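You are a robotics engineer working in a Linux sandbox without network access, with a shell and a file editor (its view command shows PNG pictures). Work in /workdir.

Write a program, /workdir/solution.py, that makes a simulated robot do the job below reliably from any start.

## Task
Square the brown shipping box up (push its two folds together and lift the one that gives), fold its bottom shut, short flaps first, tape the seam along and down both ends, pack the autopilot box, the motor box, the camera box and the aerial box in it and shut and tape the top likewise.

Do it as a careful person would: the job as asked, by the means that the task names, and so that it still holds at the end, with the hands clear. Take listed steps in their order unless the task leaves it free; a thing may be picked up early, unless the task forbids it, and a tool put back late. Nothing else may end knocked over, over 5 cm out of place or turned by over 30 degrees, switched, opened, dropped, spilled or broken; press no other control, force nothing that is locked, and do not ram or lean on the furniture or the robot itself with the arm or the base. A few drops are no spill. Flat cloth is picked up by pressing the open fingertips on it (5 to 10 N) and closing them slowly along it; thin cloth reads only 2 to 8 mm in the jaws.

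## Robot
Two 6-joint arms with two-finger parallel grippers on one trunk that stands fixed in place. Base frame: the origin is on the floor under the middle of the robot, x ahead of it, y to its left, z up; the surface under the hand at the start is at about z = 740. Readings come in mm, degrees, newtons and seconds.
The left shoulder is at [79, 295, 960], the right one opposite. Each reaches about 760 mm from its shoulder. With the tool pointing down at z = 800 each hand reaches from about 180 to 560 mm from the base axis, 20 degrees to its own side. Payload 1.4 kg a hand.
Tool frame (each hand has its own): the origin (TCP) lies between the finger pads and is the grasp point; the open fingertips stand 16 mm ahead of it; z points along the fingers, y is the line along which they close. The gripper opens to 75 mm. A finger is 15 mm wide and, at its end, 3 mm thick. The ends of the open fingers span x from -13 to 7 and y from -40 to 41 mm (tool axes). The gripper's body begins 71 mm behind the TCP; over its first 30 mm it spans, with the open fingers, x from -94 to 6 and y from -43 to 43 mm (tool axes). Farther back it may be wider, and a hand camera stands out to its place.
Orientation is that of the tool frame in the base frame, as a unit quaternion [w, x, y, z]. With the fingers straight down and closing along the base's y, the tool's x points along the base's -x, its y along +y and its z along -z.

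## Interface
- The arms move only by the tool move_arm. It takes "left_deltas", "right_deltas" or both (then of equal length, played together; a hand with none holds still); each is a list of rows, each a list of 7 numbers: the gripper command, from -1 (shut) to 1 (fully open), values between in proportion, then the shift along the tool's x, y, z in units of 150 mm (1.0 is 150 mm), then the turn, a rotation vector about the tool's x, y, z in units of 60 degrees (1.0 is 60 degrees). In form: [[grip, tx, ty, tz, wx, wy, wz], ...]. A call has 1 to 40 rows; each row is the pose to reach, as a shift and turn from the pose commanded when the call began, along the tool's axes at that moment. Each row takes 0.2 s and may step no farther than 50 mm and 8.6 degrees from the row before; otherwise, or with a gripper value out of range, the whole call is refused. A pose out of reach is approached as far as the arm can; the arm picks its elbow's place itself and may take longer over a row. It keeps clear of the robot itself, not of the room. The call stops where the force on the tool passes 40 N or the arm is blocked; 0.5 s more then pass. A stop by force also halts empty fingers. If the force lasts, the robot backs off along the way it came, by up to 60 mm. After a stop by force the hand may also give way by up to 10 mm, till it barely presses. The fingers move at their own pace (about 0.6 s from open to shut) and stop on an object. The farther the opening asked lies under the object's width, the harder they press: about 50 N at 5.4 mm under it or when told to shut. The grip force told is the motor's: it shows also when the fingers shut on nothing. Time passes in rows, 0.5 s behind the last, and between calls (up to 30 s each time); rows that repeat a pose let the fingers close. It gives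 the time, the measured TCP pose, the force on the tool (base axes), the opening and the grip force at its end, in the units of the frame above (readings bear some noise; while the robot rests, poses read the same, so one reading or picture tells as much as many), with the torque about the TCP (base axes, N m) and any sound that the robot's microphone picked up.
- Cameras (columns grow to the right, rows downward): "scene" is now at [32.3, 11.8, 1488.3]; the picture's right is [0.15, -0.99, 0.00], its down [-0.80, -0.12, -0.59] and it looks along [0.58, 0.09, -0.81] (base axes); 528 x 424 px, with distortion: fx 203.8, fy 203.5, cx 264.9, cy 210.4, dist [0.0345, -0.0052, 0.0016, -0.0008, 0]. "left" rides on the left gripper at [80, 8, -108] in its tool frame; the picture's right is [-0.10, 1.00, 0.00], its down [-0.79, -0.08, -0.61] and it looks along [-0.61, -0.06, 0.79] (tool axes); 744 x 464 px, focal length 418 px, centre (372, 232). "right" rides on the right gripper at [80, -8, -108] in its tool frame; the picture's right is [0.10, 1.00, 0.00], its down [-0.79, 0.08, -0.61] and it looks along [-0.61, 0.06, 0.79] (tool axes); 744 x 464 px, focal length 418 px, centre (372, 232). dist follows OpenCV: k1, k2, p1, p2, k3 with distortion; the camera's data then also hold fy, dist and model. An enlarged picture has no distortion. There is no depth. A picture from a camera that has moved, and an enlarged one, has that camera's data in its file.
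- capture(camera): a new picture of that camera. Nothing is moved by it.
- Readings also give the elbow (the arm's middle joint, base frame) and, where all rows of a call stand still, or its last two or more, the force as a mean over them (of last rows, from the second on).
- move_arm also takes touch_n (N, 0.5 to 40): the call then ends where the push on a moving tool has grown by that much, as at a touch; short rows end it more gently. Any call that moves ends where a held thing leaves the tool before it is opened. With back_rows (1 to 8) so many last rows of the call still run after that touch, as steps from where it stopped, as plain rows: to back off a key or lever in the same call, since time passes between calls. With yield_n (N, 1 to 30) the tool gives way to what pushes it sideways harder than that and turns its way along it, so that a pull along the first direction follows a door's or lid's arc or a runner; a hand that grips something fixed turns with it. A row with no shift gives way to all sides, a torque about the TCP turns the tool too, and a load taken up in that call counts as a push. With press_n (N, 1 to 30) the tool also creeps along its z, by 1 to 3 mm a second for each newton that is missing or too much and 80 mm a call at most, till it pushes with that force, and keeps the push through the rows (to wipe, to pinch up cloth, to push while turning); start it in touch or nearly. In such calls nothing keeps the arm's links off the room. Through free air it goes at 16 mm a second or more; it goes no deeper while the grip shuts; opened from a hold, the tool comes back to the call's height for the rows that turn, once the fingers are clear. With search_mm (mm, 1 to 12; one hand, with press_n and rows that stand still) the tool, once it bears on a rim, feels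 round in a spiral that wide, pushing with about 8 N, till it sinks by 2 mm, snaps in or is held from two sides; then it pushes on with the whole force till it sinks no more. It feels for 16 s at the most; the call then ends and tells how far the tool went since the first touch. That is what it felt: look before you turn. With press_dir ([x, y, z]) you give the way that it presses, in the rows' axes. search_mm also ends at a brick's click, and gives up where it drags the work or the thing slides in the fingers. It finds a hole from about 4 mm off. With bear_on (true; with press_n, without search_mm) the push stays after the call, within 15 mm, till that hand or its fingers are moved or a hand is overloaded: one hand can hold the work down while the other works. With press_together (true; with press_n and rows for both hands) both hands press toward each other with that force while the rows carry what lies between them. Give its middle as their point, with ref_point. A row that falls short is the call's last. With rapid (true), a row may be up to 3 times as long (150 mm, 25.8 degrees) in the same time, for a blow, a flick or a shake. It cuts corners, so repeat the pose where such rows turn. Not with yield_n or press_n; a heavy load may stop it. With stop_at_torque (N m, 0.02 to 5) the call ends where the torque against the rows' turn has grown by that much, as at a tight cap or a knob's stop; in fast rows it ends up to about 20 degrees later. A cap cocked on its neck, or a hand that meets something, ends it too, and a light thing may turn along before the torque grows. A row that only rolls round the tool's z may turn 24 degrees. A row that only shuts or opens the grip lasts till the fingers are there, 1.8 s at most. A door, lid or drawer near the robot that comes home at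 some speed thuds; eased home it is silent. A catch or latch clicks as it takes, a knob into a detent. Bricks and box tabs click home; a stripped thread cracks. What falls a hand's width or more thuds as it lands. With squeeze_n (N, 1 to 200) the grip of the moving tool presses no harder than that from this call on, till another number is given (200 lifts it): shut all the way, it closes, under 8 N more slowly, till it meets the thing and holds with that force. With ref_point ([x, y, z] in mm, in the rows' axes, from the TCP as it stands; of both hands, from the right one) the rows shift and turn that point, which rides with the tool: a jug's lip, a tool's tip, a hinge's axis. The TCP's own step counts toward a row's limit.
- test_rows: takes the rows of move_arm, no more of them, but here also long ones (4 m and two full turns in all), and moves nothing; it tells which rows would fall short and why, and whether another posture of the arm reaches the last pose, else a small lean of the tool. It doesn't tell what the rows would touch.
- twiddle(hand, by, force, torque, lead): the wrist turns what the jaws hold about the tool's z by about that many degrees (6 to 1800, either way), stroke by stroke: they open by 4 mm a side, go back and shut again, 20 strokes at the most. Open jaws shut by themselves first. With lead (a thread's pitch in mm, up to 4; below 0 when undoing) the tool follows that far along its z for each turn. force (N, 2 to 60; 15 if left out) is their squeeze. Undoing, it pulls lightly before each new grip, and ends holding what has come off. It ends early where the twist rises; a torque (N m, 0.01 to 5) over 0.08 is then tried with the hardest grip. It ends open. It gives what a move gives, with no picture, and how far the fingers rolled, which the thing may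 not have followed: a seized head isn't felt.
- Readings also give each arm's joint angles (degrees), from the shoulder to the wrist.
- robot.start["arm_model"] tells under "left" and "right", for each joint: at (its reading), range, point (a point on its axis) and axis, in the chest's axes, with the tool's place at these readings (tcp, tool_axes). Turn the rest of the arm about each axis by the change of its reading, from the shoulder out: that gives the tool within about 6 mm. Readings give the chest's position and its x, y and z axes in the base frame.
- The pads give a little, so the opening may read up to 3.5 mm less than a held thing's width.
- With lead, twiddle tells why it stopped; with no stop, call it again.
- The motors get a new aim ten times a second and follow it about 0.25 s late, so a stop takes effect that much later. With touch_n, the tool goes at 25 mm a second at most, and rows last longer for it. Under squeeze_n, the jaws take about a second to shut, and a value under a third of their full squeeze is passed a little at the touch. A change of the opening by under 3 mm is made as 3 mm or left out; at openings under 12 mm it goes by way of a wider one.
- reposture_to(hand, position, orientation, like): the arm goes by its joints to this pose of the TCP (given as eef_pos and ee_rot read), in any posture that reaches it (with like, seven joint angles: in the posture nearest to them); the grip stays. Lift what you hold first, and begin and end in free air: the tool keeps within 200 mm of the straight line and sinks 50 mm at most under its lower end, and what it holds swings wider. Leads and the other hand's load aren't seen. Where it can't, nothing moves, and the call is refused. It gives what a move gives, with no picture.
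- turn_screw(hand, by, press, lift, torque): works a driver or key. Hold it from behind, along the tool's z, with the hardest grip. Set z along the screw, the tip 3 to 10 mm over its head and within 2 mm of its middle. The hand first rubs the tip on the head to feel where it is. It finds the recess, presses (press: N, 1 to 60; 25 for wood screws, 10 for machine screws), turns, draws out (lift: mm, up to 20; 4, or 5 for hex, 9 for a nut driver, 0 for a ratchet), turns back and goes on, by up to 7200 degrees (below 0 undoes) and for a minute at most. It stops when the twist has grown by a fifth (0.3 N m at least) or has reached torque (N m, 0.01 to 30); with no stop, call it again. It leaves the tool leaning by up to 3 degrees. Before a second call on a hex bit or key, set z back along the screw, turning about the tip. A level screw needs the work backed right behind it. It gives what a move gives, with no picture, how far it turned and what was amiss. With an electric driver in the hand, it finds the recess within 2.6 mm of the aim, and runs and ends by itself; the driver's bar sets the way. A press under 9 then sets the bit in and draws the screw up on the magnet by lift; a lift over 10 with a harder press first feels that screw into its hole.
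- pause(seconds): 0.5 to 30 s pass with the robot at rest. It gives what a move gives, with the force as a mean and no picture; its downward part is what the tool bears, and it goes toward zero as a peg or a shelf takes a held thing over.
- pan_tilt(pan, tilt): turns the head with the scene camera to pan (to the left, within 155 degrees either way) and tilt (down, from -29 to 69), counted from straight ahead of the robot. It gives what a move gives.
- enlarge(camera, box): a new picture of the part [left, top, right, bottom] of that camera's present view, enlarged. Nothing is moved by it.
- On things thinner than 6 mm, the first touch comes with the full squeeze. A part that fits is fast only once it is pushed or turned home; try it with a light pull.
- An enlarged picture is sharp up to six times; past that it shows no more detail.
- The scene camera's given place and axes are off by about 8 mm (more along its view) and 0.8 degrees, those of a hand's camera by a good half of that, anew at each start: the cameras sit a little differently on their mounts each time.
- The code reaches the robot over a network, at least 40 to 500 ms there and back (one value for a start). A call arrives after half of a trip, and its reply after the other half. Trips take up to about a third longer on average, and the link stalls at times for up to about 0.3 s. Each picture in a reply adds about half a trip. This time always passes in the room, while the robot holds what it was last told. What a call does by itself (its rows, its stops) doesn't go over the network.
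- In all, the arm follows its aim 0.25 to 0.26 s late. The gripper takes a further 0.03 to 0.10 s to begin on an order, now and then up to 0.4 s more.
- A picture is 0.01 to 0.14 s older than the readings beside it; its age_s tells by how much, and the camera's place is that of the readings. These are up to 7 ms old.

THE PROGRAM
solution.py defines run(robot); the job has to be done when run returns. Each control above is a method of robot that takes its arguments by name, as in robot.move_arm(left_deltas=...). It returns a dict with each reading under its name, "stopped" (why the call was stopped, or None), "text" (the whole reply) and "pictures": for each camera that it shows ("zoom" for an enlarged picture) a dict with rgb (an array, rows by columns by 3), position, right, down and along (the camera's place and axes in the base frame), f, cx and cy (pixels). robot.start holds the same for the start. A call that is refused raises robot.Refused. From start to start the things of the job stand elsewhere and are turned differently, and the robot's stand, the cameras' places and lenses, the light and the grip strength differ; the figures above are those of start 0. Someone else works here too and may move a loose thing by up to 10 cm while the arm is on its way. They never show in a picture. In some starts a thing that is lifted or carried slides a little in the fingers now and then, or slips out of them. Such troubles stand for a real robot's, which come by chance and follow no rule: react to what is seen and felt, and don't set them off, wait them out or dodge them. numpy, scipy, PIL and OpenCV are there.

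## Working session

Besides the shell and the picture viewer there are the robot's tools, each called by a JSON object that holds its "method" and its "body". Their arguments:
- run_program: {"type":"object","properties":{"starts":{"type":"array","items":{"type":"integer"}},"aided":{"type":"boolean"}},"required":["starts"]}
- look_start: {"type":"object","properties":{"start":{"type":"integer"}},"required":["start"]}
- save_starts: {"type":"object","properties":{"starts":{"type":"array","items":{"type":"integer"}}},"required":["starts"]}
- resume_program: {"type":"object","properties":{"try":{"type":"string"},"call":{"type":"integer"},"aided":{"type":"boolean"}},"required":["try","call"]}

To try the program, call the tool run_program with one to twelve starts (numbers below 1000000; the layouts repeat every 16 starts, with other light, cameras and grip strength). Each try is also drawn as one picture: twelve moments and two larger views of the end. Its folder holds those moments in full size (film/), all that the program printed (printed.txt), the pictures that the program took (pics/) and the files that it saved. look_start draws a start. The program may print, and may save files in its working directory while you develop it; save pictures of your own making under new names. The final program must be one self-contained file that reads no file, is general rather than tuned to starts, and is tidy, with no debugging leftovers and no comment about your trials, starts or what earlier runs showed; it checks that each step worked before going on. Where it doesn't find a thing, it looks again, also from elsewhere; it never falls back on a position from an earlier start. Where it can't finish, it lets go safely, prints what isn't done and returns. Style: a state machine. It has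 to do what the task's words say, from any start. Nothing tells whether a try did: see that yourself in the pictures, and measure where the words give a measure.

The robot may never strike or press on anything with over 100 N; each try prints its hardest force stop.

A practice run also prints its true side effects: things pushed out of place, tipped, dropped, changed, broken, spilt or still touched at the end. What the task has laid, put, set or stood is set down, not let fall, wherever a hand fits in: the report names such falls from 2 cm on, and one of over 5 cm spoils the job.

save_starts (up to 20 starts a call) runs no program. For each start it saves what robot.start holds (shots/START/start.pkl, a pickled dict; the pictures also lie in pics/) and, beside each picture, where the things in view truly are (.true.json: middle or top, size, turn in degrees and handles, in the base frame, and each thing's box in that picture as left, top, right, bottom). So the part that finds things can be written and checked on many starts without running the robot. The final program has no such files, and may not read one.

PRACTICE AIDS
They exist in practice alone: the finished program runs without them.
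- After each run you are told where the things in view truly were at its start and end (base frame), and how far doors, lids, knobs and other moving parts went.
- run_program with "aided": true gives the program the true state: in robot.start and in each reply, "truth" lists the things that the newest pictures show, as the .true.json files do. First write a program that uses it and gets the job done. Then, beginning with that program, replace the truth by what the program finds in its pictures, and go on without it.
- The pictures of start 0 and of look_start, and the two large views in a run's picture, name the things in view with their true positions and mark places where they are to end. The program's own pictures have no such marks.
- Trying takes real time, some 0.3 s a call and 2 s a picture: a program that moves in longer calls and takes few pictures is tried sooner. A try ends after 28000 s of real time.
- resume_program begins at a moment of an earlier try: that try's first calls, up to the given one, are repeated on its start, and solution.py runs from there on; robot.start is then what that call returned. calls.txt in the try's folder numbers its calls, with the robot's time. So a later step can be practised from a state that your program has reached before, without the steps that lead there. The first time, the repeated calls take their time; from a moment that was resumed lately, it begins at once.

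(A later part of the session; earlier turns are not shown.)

```bash
cd /workdir && wc -l src/*.py && cat dev/build.sh
```

```text
  437 src/a_arm.py
  257 src/b_eye.py
  463 src/c_job.py
  464 src/d_job.py
   77 src/e_main.py
 1698 total
#!/bin/bash
# build.sh final | build.sh "{'stand':0}" [TRY:CALL[:STATE] ...]
cd /workdir
cat src/*.py > solution.py
if [ "$1" != final ]; then
  echo "STOP_AT = ${1:-{\}}" >> solution.py; shift
  echo "RESUME = []" >> solution.py
  for a in "$@"; do IFS=: read t c s <<< "$a"; l=($(grep "^$c " runs/$t/state.txt | tail -1)); [ -z "${l[2]}" ] && echo NO STATE $a
    echo "RESUME += [('${l[0]}', '${s:-${l[1]}}', '${l[2]}')]" >> solution.py; done
  cat dev/z_dev.py >> solution.py
fi
python3 -m py_compile solution.py
```

```bash
cd /workdir && cat src/a_arm.py
```

```text
"""Squares up a flat shipping box, shuts and tapes its bottom, packs four small boxes and shuts and tapes its top."""
from collections import Counter
from itertools import islice, product

import cv2
import numpy as np
from scipy.optimize import least_squares
from scipy.spatial.transform import Rotation as Rot


class Trouble(Exception):
    """A step cannot be done as planned."""


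class Moved(Trouble):
    """A thing is no longer where it was seen."""


# ---------------------------------------------------------------- geometry (mm, degrees, newtons)

UP = np.array([0.0, 0.0, 1.0])


def vec(*values):
    return np.array(values, float)


def unit(v):
    return np.asarray(v, float) / np.linalg.norm(v)


def sin(deg):
    return np.sin(np.radians(deg))


def cos(deg):
    return np.cos(np.radians(deg))


def rx(deg):
    return vec([1, 0, 0], [0, cos(deg), -sin(deg)], [0, sin(deg), cos(deg)])


def ry(deg):
    return vec([cos(deg), 0, sin(deg)], [0, 1, 0], [-sin(deg), 0, cos(deg)])


def rz(deg):
    return vec([cos(deg), -sin(deg), 0], [sin(deg), cos(deg), 0], [0, 0, 1])


def bearing(v):
    return np.degrees(np.arctan2(v[1], v[0]))


def wrap(deg, period=360):
    return (deg + period / 2) % period - period / 2


def corners(xs, ys, zs):
    return np.array([(x, y, z) for x in xs for y in ys for z in zs], float)


TABLE = 740.0
DOWN = np.diag([-1.0, 1.0, -1.0])


class Place:
    """Where a thing stands on the table and how it is turned."""

    def __init__(self, x, y, yaw):
        self.x, self.y, self.yaw = x, y, yaw
        self.p, self.R = vec(x, y, TABLE), rz(yaw)

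    def at(self, *point):
        return self.p + self.R @ point

    def all(self, points):
        return self.p + points @ self.R.T

    def local(self, points):
        return (points - self.p) @ self.R

    def moved(self, u, v, turn=0.0):
        return Place(*self.at(u, v, 0)[:2], self.yaw + turn)

    def toward(self, other, share):
        return Place(*(self.p + (other.p - self.p) * share)[:2], self.yaw + wrap(other.yaw - self.yaw) * share)

    def near(self, other, mm, deg):
        return np.linalg.norm(self.p - other.p) < mm and abs(wrap(self.yaw - other.yaw)) < deg


class Block:
    """The room that solids (arrays of points) take up, as an upright cuboid turned like a place."""

    def __init__(self, place, solids):
        points = place.local(np.concatenate(solids))
        self.place, self.low, self.high = place, points.min(axis=0), points.max(axis=0)

    def distance(self, points):
        local = self.place.local(points)
        return np.linalg.norm(np.maximum(np.maximum(self.low - local, local - self.high), 0), axis=-1)


def lean(heading, tilt, side=0.0):
    """A tool that points down, but by `tilt` toward the heading and by `side` to the left of it."""
    return rz(heading) @ rx(side) @ ry(-tilt) @ DOWN


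# ---------------------------------------------------------------- the arms

LEFT, RIGHT = 1, -1
LIMITS = vec([-148, 173], [-88, 118], [2, 175], [-88, 88], [2, 178], [-118, 118])
STIFFNESS = vec(80, 80, 80, 10, 10, 10)
FRICTION = vec(0.23, 0.55, 0.38, 0.28, 0.32, 0.28)
MOST_BEND = 126.0
FLANGE = vec([0, 0, 1], [0, 1, 0], [-1, 0, 0])
WRIST_TO_TCP = vec(44, 0, 166.3)
TIP = vec(0, 0, 16)
LENS = vec(80, 0, -108)
GRIPPER = vec([-46, 0, -100, 48], [-44, 0, -160, 44], [25, 0, -120, 28], [80, 0, -108, 29])
FINGER = vec([-3, 2, 10, 6], [-11, 7, -10, 12], [-22, 11, -33, 17], [-38, 14, -55, 22])


def arm_base(side):
    return vec(60, 300 * side, 960)


def forward(side, q):
    """The tool's position and axes at these joint angles, and the points and axes of the six joints."""
    R0 = rz(-side * q[0])
    shoulder = arm_base(side) + R0 @ [20, 0, 0]
    elbow = shoulder + R0 @ ry(q[1]) @ [0, 0, 264]
    wrist = elbow + R0 @ ry(q[1] + q[2] - 90) @ [245, 0, 60]
    R3 = R0 @ ry(q[1] + q[2] + q[3] - 90)
    swivel = wrist + R3 @ [74, 0, 0]
    R = R3 @ rz(side * (q[4] - 90)) @ rx(-side * q[5]) @ FLANGE
    points = np.array([arm_base(side), shoulder, elbow, wrist, swivel, swivel])
    axes = np.array([-side * UP, R0[:, 1], R0[:, 1], R0[:, 1], side * R3[:, 2], -side * R[:, 2]])
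    return swivel + R @ WRIST_TO_TCP, R, points, axes


def inverse(side, p, R):
    """The joint angles for a pose, and how many degrees they keep from their limits (below 0: out of reach)."""
    w = p - R @ WRIST_TO_TCP - arm_base(side)
    L = rz(-bearing(w)) @ R @ FLANGE.T
    swivel = np.degrees(np.arcsin(np.clip(L[1, 0], -1, 1)))
    pitch = wrap(bearing((L[0, 0], -L[2, 0])) - 60) + 60
    M = rz(-swivel) @ ry(-pitch) @ L
    out, up = np.hypot(w[0], w[1]) - 20 - 74 * cos(pitch), w[2] + 74 * sin(pitch)
    a, b, span = 264.0, np.hypot(245, 60), np.hypot(out, up)
    d = np.clip(span, 15.0, a + b - 0.01)
    bend = 180 - np.degrees(np.arccos((a * a + b * b - d * d) / (2 * a * b)))
    q2 = bearing((up, out)) - np.degrees(np.arccos((a * a + d * d - b * b) / (2 * a * d)))
    q3 = bend + bearing((245, 60))
    q = vec(-side * bearing(w), q2, q3, pitch - q2 - q3 + 90, 90 + side * swivel, -side * bearing(M[1:, 1]))
    return q, min(np.min(np.minimum(q - LIMITS[:, 0], LIMITS[:, 1] - q)), bend - 10 - max(0.0, span - d))


def leeway(side, p, R):
    """The margin of a pose to the joints' limits and to the plate that carries the arms (below 0: unusable)."""
    q, margin = inverse(side, p, R)
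    joints = forward(side, q)[2]
    parts = [(p + R @ LENS, 32), (joints[3], 42), (joints[4], 42)]
    return min(margin, *(np.hypot(max(c[0] - 165, 0), max(c[2] - 835, 0)) - r for c, r in parts))


class Aim:
    """A pose of a hand, its grip command, and the push that it gives there at a point of the tool."""

    def __init__(self, p=None, R=None, grip=None, push=(0, 0, 0), at=TIP):
        self.p, self.R, self.grip, self.push, self.at = p, R, grip, vec(*push), at

    def after(self, last):
        p, R, grip = (b if a is None else a for a, b in zip((self.p, self.R, self.grip), (last.p, last.R, last.grip)))
        return Aim(p, R, grip, self.push, self.at)

    def point(self):
        return self.p + self.R @ self.at

    def shifted(self, by, grip=None, push=(0, 0, 0)):
        return Aim(self.p + by, self.R, self.grip if grip is None else grip, push, self.at)

    def back(self, mm, grip=None):
        return self.shifted(-mm * self.R[:, 2], grip)

    def wrench(self):
        return np.r_[self.push, np.cross(self.R @ self.at / 1000, self.push)]


SHUT = -1.0


def gap(mm):
    """The grip command for an opening."""
    return min(mm / 37.5 - 1, 1.0)


def point_aim(point, R, grip=SHUT, push=(0, 0, 0), at=TIP):
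    return Aim(point - R @ at, R, grip, push, at)


class Hand:
    """What a hand reads, and what it is told. Its aims are true places: `offset` is how far off its readings are."""

    def __init__(self, name, side, reply):
        self.name, self.side = name, side
        self.offset = np.zeros(3)
        self.bear()
        self.read(reply)
        self.rest(gap(self.width))

    def bear(self, weight=0.0, at=(0, 0, 0), bulk=()):
        """Notes what the hand holds: its weight, where that acts, and balls (x, y, z, radius) round it."""
        self.weight, self.weight_at, self.bulk = weight, vec(*at), np.reshape(bulk, (-1, 4))

    def read(self, reply):
        w, x, y, z = reply[self.name + '_ee_rot']
        self.rot = Rot.from_quat([x, y, z, w]).as_matrix()
        self.reading = vec(*reply[self.name + '_eef_pos'])
        self.q = np.delete(vec(*reply[self.name + '_joint angles']), 2)
        self.width = reply[self.name + '_grip_width']

    def rest(self, grip):
        self.sent, self.aim = (self.reading, self.rot), Aim(self.point(np.zeros(3)), self.rot, grip)
        self.lead, self.bias = np.zeros(6), np.zeros(6)

    def point(self, at=TIP):
        return self.reading + self.offset + self.rot @ at

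    def error(self):
        return self.point(self.aim.at) - self.aim.point()

    def joints(self, p, R):
        return inverse(self.side, p - self.offset, R)[0]

    def leeway(self, *aims):
        return min(leeway(self.side, aim.p - self.offset, aim.R) for aim in aims)

    def azimuth(self, point):
        return bearing(point - arm_base(self.side))

    def posed(self, q, grip=None):
        p, R = forward(self.side, q)[:2]
        return Aim(p + self.offset, R, grip)

    def balls(self, aim):
        """Balls round the hand, its forearm and its load: their centres and radii."""
        finger = FINGER + (0, 18.75 * (1 + (self.aim.grip if aim.grip is None else aim.grip)), 0, 0)
        parts = np.r_[GRIPPER, finger, finger * (1, -1, 1, 1), self.bulk]
        elbow, wrist, swivel = forward(self.side, self.joints(aim.p, aim.R))[2][2:5] + self.offset
        arm = [swivel, wrist, wrist + (elbow - wrist) / 3, wrist + (elbow - wrist) / 1.5]
        return np.r_[aim.p + parts[:, :3] @ aim.R.T, arm], np.r_[parts[:, 3], 42, 45, 42, 42]

    def room(self, aim, blocks, others=()):
        """How far the hand keeps from the table, from each block, and from each other set of balls."""
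        centres, radii = self.balls(aim)
        gaps = [centres[:, 2] - TABLE] + [block.distance(centres) for block in blocks]
        gaps += [np.min(np.linalg.norm(centres[:, None] - c, axis=2) - r, axis=1) for c, r in others]
        return np.min(np.array(gaps) - radii, axis=1)

    def route(self, aim, blocks, others):
        """Three aims between which the joints can swing to an aim, raising the arm as far as things in the way need."""
        q0, q1 = self.joints(self.aim.p, self.aim.R), self.joints(aim.p, aim.R)
        need = np.minimum(20, np.minimum(self.room(self.aim, blocks, others), self.room(aim, blocks, others)) - 3)
        least, best = min(self.leeway(self.aim), 0.0) - 0.4, (-np.inf, None)
        raises = [vec(0, -up, fold, 0, 0, 0) for up, fold in ((0, 0), (10, 0), (22, 0), (22, 14), (38, 0), (45, 22))]
        for a, b in sorted(product(raises, raises), key=lambda pair: np.abs(pair).sum()):
            stops = [q0, q0 + a, q1 + b, q1]
            way = [q for u, v in zip(stops, stops[1:]) for q in np.linspace(u, v, int(np.abs(v - u).max() / 5) + 2)]
            aims = [self.posed(q, aim.grip) for q in way]
            if self.leeway(*aims) > least and all(np.allclose(self.joints(m.p, m.R), q, atol=1) for m, q in zip(aims, way)):
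                spare = min(np.min(self.room(m, blocks, others) - need) for m in aims)
                best = max(best, (spare, stops), key=lambda b: b[0])
                if spare >= 0:
                    break
        if best[0] < -18:
            raise Trouble('the %s hand finds no way to %s' % (self.name, np.round(aim.p)))
        return [self.posed(q, aim.grip) for q in best[1][1:3]] + [aim]

    def way(self, start, end, swing=False):
        """The pose at each share of a leg: on a straight line, or with the joints turning evenly."""
        if swing:
            q0, q1 = self.joints(start.p, start.R), self.joints(end.p, end.R)

            def swung(share):
                p, R = forward(self.side, q0 + (q1 - q0) * share)[:2]
                return p + self.offset, R
            return swung
        turn = Rot.from_matrix(start.R.T @ end.R).as_rotvec()
        a, b = start.p + start.R @ end.at, end.point()

        def straight(share):
            R = start.R @ Rot.from_rotvec(turn * share).as_matrix()
            return a + (b - a) * share - R @ end.at, R
        return straight

    def command(self, q, wrench):
        """The pose to ask for so that the soft joints come to rest at q while giving this wrench, or most of it."""
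        p, R, points, axes = forward(self.side, q)
        for share in np.arange(1.0, 0.0, -0.03):
            force = share * wrench[:3] + UP * self.weight
            torque = share * wrench[3:] + np.cross(R @ self.weight_at / 1000, UP) * self.weight
            load = np.sum(axes * (torque + np.cross((p - points) / 1000, force)), axis=1)
            asked = np.clip(q + np.degrees(load / STIFFNESS) + self.lead + self.bias, LIMITS[:, 0] + 0.3, LIMITS[:, 1] - 0.3)
            asked[2] = max(asked[2], 20.0)
            pose = forward(self.side, asked)[:2]
            if np.linalg.norm(pose[0] - p) < MOST_BEND:
                break
        return pose

    def correct(self, gain=0.8, most=6.0):
        """Adds what the hand still lacks of its aim to its command, up to a push of about `most` newtons."""
        bias = self.bias + gain * (self.joints(self.aim.p, self.aim.R) - inverse(self.side, self.reading, self.rot)[0])
        self.bias = bias / max(1.0, np.max(np.abs(bias) / (most * vec(0.3, 0.3, 0.3, 1.2, 1.0, 0.6))))


def rows_needed(poses, step):
    """How many rows a list of evenly spaced poses takes."""
    pace = max(max(np.linalg.norm(b[0] - a[0]) / step, np.degrees(Rot.from_matrix(a[1].T @ b[1]).magnitude()) / 7.5)
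               for a, b in zip(poses, poses[1:]))
    return max(1, int(np.ceil((len(poses) - 1) * pace)))


class Leg:
    """A stretch of motion: aims by hand, its least number of rows, its longest step, and whether the joints swing."""

    def __init__(self, aims, rows=1, step=40.0, swing=False):
        self.aims, self.rows, self.step, self.swing = aims, rows, step, swing


class Rig:
    """Moves the two soft arms, feeding forward the forces, loads and joint friction that would bend them off."""

    def __init__(self, robot):
        self.robot, self.heard, self.snaps, self.stopped = robot, '', 0, None
        self.hands = Hand('left', LEFT, robot.start), Hand('right', RIGHT, robot.start)

    def go(self, *legs, **options):
        """Plays legs (a bare dict of aims is a plain leg). Tells whether they ran without a stop."""
        legs = [leg if isinstance(leg, Leg) else Leg(leg) for leg in legs]
        used = [h for h in self.hands if any(h in leg.aims for leg in legs)]
        now, plan = {h: h.aim for h in used}, {h: [] for h in used}
        for leg in legs:
            to = {h: leg.aims[h].after(now[h]) if h in leg.aims else now[h] for h in used}
            ways = {h: h.way(now[h], to[h], leg.swing) for h in used}
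            n = max([leg.rows] + [int(np.linalg.norm(to[h].push - now[h].push) / 4 + 0.99) for h in used] +
                    [rows_needed([way(s) for s in np.linspace(0, 1, 9)], leg.step) for way in ways.values()])
            for h in used:
                least = min(h.leeway(now[h]), 0.0) - 0.5
                for s in np.arange(1, n + 1) / n:
                    p, R = ways[h](s)
                    if h.leeway(Aim(p, R)) < least:
                        raise Trouble('the %s hand cannot reach %s' % (h.name, np.round(p)))
                    wrench = now[h].wrench() * (1 - s) + to[h].wrench() * s
                    plan[h].append((h.joints(p, R), wrench, to[h].grip, leg.swing and h in leg.aims))
            now = to
        rows = {h: self.commands(h, plan[h]) for h in used}
        for h in used:
            h.aim = now[h]
        return self.send(rows, options)

    def do(self, *legs, **options):
        if not self.go(*legs, **options):
            raise Trouble('a move was stopped: %s' % self.stopped)
        for h in self.hands:
            if np.linalg.norm(h.error()) > 42:
                raise Trouble('the %s hand is held up' % h.name)

    def travel(self, aims, blocks):
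        """Takes hands through free air to their aims."""
        routes = {}
        for h, aim in aims.items():
            others = [o.balls(a) for o in self.hands if o is not h for a in (o.aim, aims.get(o, o.aim))]
            routes[h] = h.route(aim, blocks, others)
        now, legs = {h: h.aim for h in aims}, []
        for stage in zip(*routes.values()):
            to = dict(zip(routes, stage))
            if any(np.linalg.norm(to[h].p - now[h].p) > 0.5 for h in aims):
                legs.append(Leg(to, swing=True))
            now = to
        self.do(*legs or [aims])

    @staticmethod
    def commands(h, plan):
        rows, last = [], h.joints(h.aim.p, h.aim.R)
        for q, wrench, grip, afresh in plan:
            h.lead, last = np.clip(h.lead + q - last, -FRICTION, FRICTION), q
            h.bias = h.bias * (0.6 if afresh else 1.0)
            rows.append(h.command(q, wrench) + (grip,))
        return rows

    def send(self, rows, options):
        """Sends rows, parting those that step too far. After a stop the hands aim where they are."""
        fine, last, self.heard = [], {h: h.sent for h in rows}, ''
        for row in zip(*rows.values()):
            row = dict(zip(rows, row))
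            n = max(rows_needed([last[h], row[h]], 46.0) for h in rows)
            ways = {h: h.way(Aim(*last[h]), Aim(*row[h][:2], at=np.zeros(3))) for h in rows}
            fine += [{h: ways[h](k / n) + row[h][2:] for h in rows} for k in range(1, n + 1)]
            last = {h: row[h][:2] for h in rows}
        for i in range(0, len(fine), 40):
            part, deltas = fine[i:i + 40], {}
            for h in rows:
                p0, R0 = h.sent
                deltas[h.name + '_deltas'] = [
                    np.r_[grip, R0.T @ (p - p0) / 150, np.degrees(Rot.from_matrix(R0.T @ R).as_rotvec()) / 60].tolist()
                    for p, R, grip in (row[h] for row in part)]
            reply = self.note(self.robot.move_arm(**deltas, **options))
            for h in rows:
                h.sent = part[-1][h][:2]
                if reply['stopped']:
                    h.rest(part[0][h][2])
            if reply['stopped']:
                return False
        return True

    def note(self, reply):
        for h in self.hands:
            h.read(reply)
        self.stopped = reply['stopped']
        heard = ' '.join(line for line in reply['text'].splitlines() if line.startswith('heard'))
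        self.heard, self.snaps = self.heard + heard, self.snaps + ('snap' in heard)
        return reply

    def wait(self, seconds):
        self.note(self.robot.pause(seconds=seconds))

    def settle(self, *hands, within=2.0, tries=3):
        """Brings free hands onto their aims."""
        for _ in range(tries):
            off = [h for h in hands if np.linalg.norm(h.error()) > within]
            for h in off:
                h.correct()
            if off:
                self.go({h: h.aim for h in off})
```

```bash
cd /workdir && cat src/b_eye.py
```

```text
# ---------------------------------------------------------------- the things of the job

LENGTH, WIDTH, WALL, FLAP, CARD = 220.0, 150.0, 101.0, 76.0, 3.5
ITEMS = {'autopilot': ('blue', (95, 54, 30)), 'motor': ('red', (55, 50, 40)),
         'camera': ('yellow', (65, 45, 35)), 'aerial': ('green', (85, 36, 30))}
ROLL, HANDLE, ROLLER = vec(37, 8, 0), vec(-45, -17, 0), vec(142, -51, 0)
GUN_MIDDLE = 29.0


def tube(place, shear, far):
    """The box on a long wall, whose middle is the place: its end walls raised by `shear`, its far flaps `far` long."""
    shift, ends = WIDTH * cos(shear), (-WALL / 2 - FLAP, WALL / 2 + far)
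    return [place.all(np.r_[corners((-112, 112), ends, (0,)),
                            corners((shift - 112, shift + 112), ends, (WIDTH * sin(shear) + 2 * CARD,))])]


def carton(place, rim, short=0.0, right=0.0, left=0.0):
    """The box standing with its rim at this height, its short and its two long upper flaps turned in by these angles."""
    u, v = LENGTH / 2 + CARD, WIDTH / 2 + CARD
    solids = [corners((-u, u), (-v, v), (0, rim))]
    for s, long in ((1, left), (-1, right)):
        solids.append(np.r_[corners((s * u,), (7 - v, v - 7), (rim - CARD,)),
                            corners((s * (u - FLAP * sin(short)),), (7 - v, v - 7), (rim - CARD + FLAP * cos(short),))])
        solids.append(np.r_[corners((4 - u, u - 4), (s * v,), (rim,)),
                            corners((4 - u, u - 4), (s * (v - FLAP * sin(long)),), (rim + FLAP * cos(long),))])
    return [place.all(solid) for solid in solids]


def cuboid(place, length, width, height, lift=0.0):
    return [place.all(corners((-length / 2, length / 2), (-width / 2, width / 2), (lift, lift + height)))]


def gun(place):
    roll = [ROLL + (54.5 * cos(a), 54.5 * sin(a), z) for a in range(0, 360, 20) for z in (5, 53)]
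    return [place.all(np.array(roll)), place.all(corners((-153, -23), (-28, -6), (4, 36)))]


class Thing:
    """A thing on the table: its outline is shape(place, *form), and it looks the same when turned by `period`."""

    def __init__(self, name, colour, shape, form=(), period=180):
        self.name, self.colour, self.shape, self.form, self.period = name, colour, shape, form, period
        self.place = None

    def solids(self, place=None):
        return self.shape(place or self.place, *self.form)

    def block(self, place=None):
        return Block(place or self.place, self.solids(place))


# ---------------------------------------------------------------- pictures

def tints(rgb):
    """Redness, yellowness and lightness of each pixel, as logarithms."""
    logs = np.log(cv2.GaussianBlur(np.asarray(rgb, np.float32), (0, 0), 0.8) + 6)
    return np.dstack([logs[..., 0] - logs[..., 1], logs[..., 1] - logs[..., 2], logs.mean(axis=2)])


def table_tint(rgb):
    """The commonest beige of a picture."""
    pixels = tints(rgb)[::3, ::3].reshape(-1, 3)
    tint = vec(0.09, 0.19, 5.0)
    for radius in (0.09, 0.07, 0.05, 0.05):
        alike = (np.linalg.norm(pixels[:, :2] - tint[:2], axis=1) < radius) & (pixels[:, 2] > 4.2)
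        if alike.sum() > 200:
            tint = np.median(pixels[alike], axis=0)
    return tint


class View:
    """An undistorted picture with its camera's place, and its pixels sorted by colour."""

    def __init__(self, picture, table, shift=(0, 0, 0), twist=np.eye(3)):
        self.origin = vec(*picture['position']) + shift
        self.axes = twist @ np.column_stack([picture['right'], picture['down'], picture['along']])
        self.f, self.centre = picture['f'], vec(picture['cx'], picture['cy'])
        red, yellow, self.light = np.moveaxis(tints(picture['rgb']) - table, 2, 0)
        self.warmth, self.hidden = red + yellow, np.zeros(red.shape, bool)
        self.colour = {'blue': yellow < -0.45, 'green': (red < -0.35) & (yellow > -0.45),
                       'red': (red > 0.4) & (yellow < 0.2), 'yellow': (yellow > 0.55) & (red < 0.19),
                       'orange': (yellow > 0.38) & (red > 0.19),
                       'brown': (self.warmth > 0.14) & (red > 0.04) & (red < 0.4) & (yellow > 0.02) & (yellow < 0.38),
                       'beige': (np.hypot(red, yellow) < 0.1) & (self.light > -0.7)}
        self.colour['dark'] = (self.light < -0.6) & (np.abs(self.warmth + 0.15) < 0.25)

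    def pixels(self, points):
        seen = (points - self.origin) @ self.axes
        return self.centre + self.f * seen[..., :2] / np.maximum(seen[..., 2:], 20.0)

    def on_level(self, pixel, z):
        ray = self.axes @ np.r_[(pixel - self.centre) / self.f, 1]
        return self.origin + ray * (z - self.origin[2]) / ray[2]

    def scale(self, point):
        """Pixels to a millimetre at a point."""
        return self.f / max((point - self.origin) @ self.axes[:, 2], 20.0)

    def sample(self, image, points):
        where = self.pixels(points).astype(np.float32)
        return cv2.remap(image.astype(np.float32), where[..., 0], where[..., 1], cv2.INTER_LINEAR)

    def cover(self, solids):
        mask = np.zeros(self.light.shape, np.uint8)
        for solid in solids:
            cv2.fillConvexPoly(mask, cv2.convexHull(np.int32(self.pixels(solid) * 16)), 1, shift=4)
        return mask

    def hide_arms(self, hands):
        mask = self.hidden.astype(np.uint8)
        for h in hands:
            joints = forward(h.side, h.q)[2][1:5]
            for a, b, radius in zip(joints, joints[1:], (62, 56, 45)):
                ends = [tuple(int(v) for v in self.pixels(p)) for p in (a, b)]
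                cv2.line(mask, *ends, 1, int(2 * radius * max(self.scale(a), self.scale(b))))
        self.hidden = mask > 0

    def hide(self, solids, margin):
        size = 2 * int(margin * self.scale(solids[0][0])) + 1
        self.hidden = self.hidden | (cv2.dilate(self.cover(solids), np.ones((size, size), np.uint8)) > 0)

    def any(self, *colours):
        return np.any([self.colour[c] for c in colours], axis=0)

    def votes(self, colour, scale):
        """For each pixel, how far it speaks for (up to 1) or against (down to -1) a thing of this colour."""
        printed = ('blue', 'green', 'red', 'yellow')
        if colour == 'brown':
            votes = np.where(self.any('brown', 'orange'), 1.0, np.where(self.any('dark', *printed), 0.0, -1.0))
        elif colour == 'orange':
            votes = np.where(self.any('orange', 'red'), 1.0, np.where(self.any('dark'), 0.0, -1.0))
        else:
            own = cv2.morphologyEx(self.any(colour).astype(np.uint8), cv2.MORPH_OPEN, np.ones((2, 2)))
            label = (self.warmth < -0.13) & (cv2.distanceTransform(1 - own, cv2.DIST_L2, 3) < 17 * scale)
            votes = np.where(self.any(colour), 1.0, np.where(label, 0.7, -0.3))
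            votes = np.where(self.any('beige', *(c for c in printed if c != colour)), -1.0, votes)
            votes = np.where(self.any('dark'), 0.0, votes)
        return (votes * ~self.hidden).astype(np.float32)

    def fit(self, votes, shape, guess, steps):
        """The numbers for which the outline of shape(*numbers) takes in the most votes, by a pattern search."""
        def score(numbers):
            mask = self.cover(shape(*numbers))
            return cv2.mean(votes, mask)[0] * cv2.countNonZero(mask)

        best = vec(*guess)
        top, moves = score(best), [move for move in np.diag(vec(*steps)) if move.any()]
        moves += [a + s * b for i, a in enumerate(moves) for b in moves[:i] for s in (1, -1)]
        for size in (1, 0.5, 0.25, 0.12, 0.06):
            for _ in range(15):
                before = top
                for trial in (s * size * move for move in moves for s in (1, -1)):
                    value = score(best + trial)
                    if value > top:
                        best, top = best + trial, value
                if top == before:
                    break
        return best, top

    def agreement(self, votes, solids):
        """How well an outline suits the votes, from 0 to 1: full inside, empty just outside, and mostly in sight."""
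        inside = self.cover(solids)
        rim = int(2 * max(3, 8 * self.scale(solids[0].mean(axis=0))) + 1)
        around = cv2.dilate(inside, np.ones((rim, rim), np.uint8)) > inside
        inner = (inside > 0) & ~(cv2.erode(inside, np.ones((rim, rim), np.uint8)) > 0)
        good = np.sum(votes[inner] > 0) + np.sum(votes[around] < 0)
        bad = np.sum(votes[inner] < -0.5) + np.sum(votes[around] > 0)
        return good / max(good + bad, 0.4 * (inner.sum() + around.sum()), 1)

    def find(self, thing, seeds, loose=()):
        """The best fit of a thing from these places, with steps `loose` for its form: (agreement, place, form)."""
        def shape(x, y, yaw, *form):
            return thing.shape(Place(x, y, yaw), *form)

        if not seeds:
            return 0.0, None, None
        votes = self.votes(thing.colour, self.scale(seeds[0].p))
        steps = (14, 14, 8) + (loose or (0,) * len(thing.form))
        fits = [self.fit(votes, shape, (s.x, s.y, s.yaw, *thing.form), steps) for s in seeds]
        best = max(fits, key=lambda fit: fit[1])[0]
        return self.agreement(votes, shape(*best)), Place(*best[:3]), tuple(best[3:])

    def blobs(self, colour, z, least):
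        """The middles, at height z, of the patches of a colour that are over `least` mm2, largest first."""
        mask = cv2.morphologyEx((self.colour[colour] & ~self.hidden).astype(np.uint8), cv2.MORPH_CLOSE, np.ones((3, 3)))
        _, _, stats, middles = cv2.connectedComponentsWithStats(mask)
        points = [self.on_level(m, z) for m in middles[1:]]
        found = [(area / self.scale(p) ** 2, p) for area, p in zip(stats[1:, cv2.CC_STAT_AREA], points)]
        found.sort(key=lambda blob: -blob[0])
        return [p for area, p in found if area > least and 130 < p[0] < 850 and abs(p[1]) < 850]

    def fingertip(self, hand):
        """The pixel where the shut fingers of a hand end, or None."""
        tip, along = hand.point(), hand.rot[:, 2]
        guess, scale = self.pixels(tip), self.scale(tip)
        ahead = unit(self.pixels(tip + along) - guess)
        grey = ((self.light < -0.45) & (self.warmth < 0.0) & (self.warmth > -0.5)).astype(np.uint8)
        labels = cv2.connectedComponents(cv2.morphologyEx(grey, cv2.MORPH_OPEN, np.ones((2, 2))))[1]
        root = labels[self.cover([hand.point(np.zeros(3)) + corners((-40, 0), (-12, 12), (-70, -45)) @ hand.rot.T]) > 0]
        if not root.any():
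            return None
        spots = np.argwhere(labels == np.bincount(root[root > 0]).argmax())[:, ::-1] - 0.5
        spots = spots[np.linalg.norm(spots - guess, axis=1) < 50 * scale]
        if len(spots) < 50:
            return None
        reach = spots @ ahead
        end = spots[reach > reach.max() - 2.0 * scale]
        pointed = np.ptp(end @ (ahead[1], -ahead[0])) < 20 * scale and np.linalg.norm(end.mean(axis=0) - guess) < 38 * scale
        return end.mean(axis=0) + ahead * scale if pointed else None


class Eye:
    """Takes pictures, and corrects the scene camera's place by where it has seen the fingertips."""

    def __init__(self, robot, hands):
        self.robot, self.hands = robot, hands
        self.shift, self.twist, self.tints, self.whole = np.zeros(3), np.eye(3), {}, None

    def turn(self, pan, tilt):
        self.robot.pan_tilt(pan=pan, tilt=tilt)
        picture = self.robot.capture(camera='scene')['pictures']['scene']
        self.tints['scene'] = table_tint(picture['rgb'])
        self.whole = View(picture, self.tints['scene'])

    def look(self, points, margin):
        """An enlarged scene picture that holds these points."""
        spots = self.whole.pixels(np.atleast_2d(points))
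        size = vec(*self.whole.light.shape[::-1])
        room = margin * self.whole.scale(np.atleast_2d(points).mean(axis=0))
        half = size * min(np.max((np.ptp(spots, axis=0) / 2 + room) / size), 0.5)
        middle = np.clip((spots.min(axis=0) + spots.max(axis=0)) / 2, half, size - half)
        reply = self.robot.enlarge(camera='scene', box=[int(v) for v in np.r_[middle - half, middle + half]])
        view = View(reply['pictures']['zoom'], self.tints['scene'], self.shift, self.twist)
        view.hide_arms(self.hands)
        return view

    def from_hand(self, hand):
        picture = self.robot.capture(camera=hand.name)['pictures'][hand.name]
        return View(picture, self.tints.setdefault(hand.name, table_tint(picture['rgb'])), hand.offset)

    def calibrate(self, sightings):
        """Fits the camera's place and the hands' offsets to sightings (view, hand, read fingertip, pixel)."""
        def misses(x):
            twist = Rot.from_rotvec(np.radians(x[3:6])).as_matrix()
            errors = [x / np.repeat([6.0, 0.55, 2.5, 2.5], 3)]
            for view, hand, tip, pixel in sightings:
                seen = (tip + x[6:].reshape(2, 3)[self.hands.index(hand)] - view.origin - x[:3]) @ twist @ view.axes
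                errors.append((seen[:2] - (pixel - view.centre) * seen[2] / view.f) / 3.0)
            return np.concatenate(errors)

        x = least_squares(misses, np.zeros(12), loss='soft_l1', f_scale=2.0).x
        self.shift, self.twist = x[:3], Rot.from_rotvec(np.radians(x[3:6])).as_matrix()
        for hand, offset in zip(self.hands, x[6:].reshape(2, 3)):
            hand.offset = offset
            hand.aim = hand.aim.shifted(offset)
```

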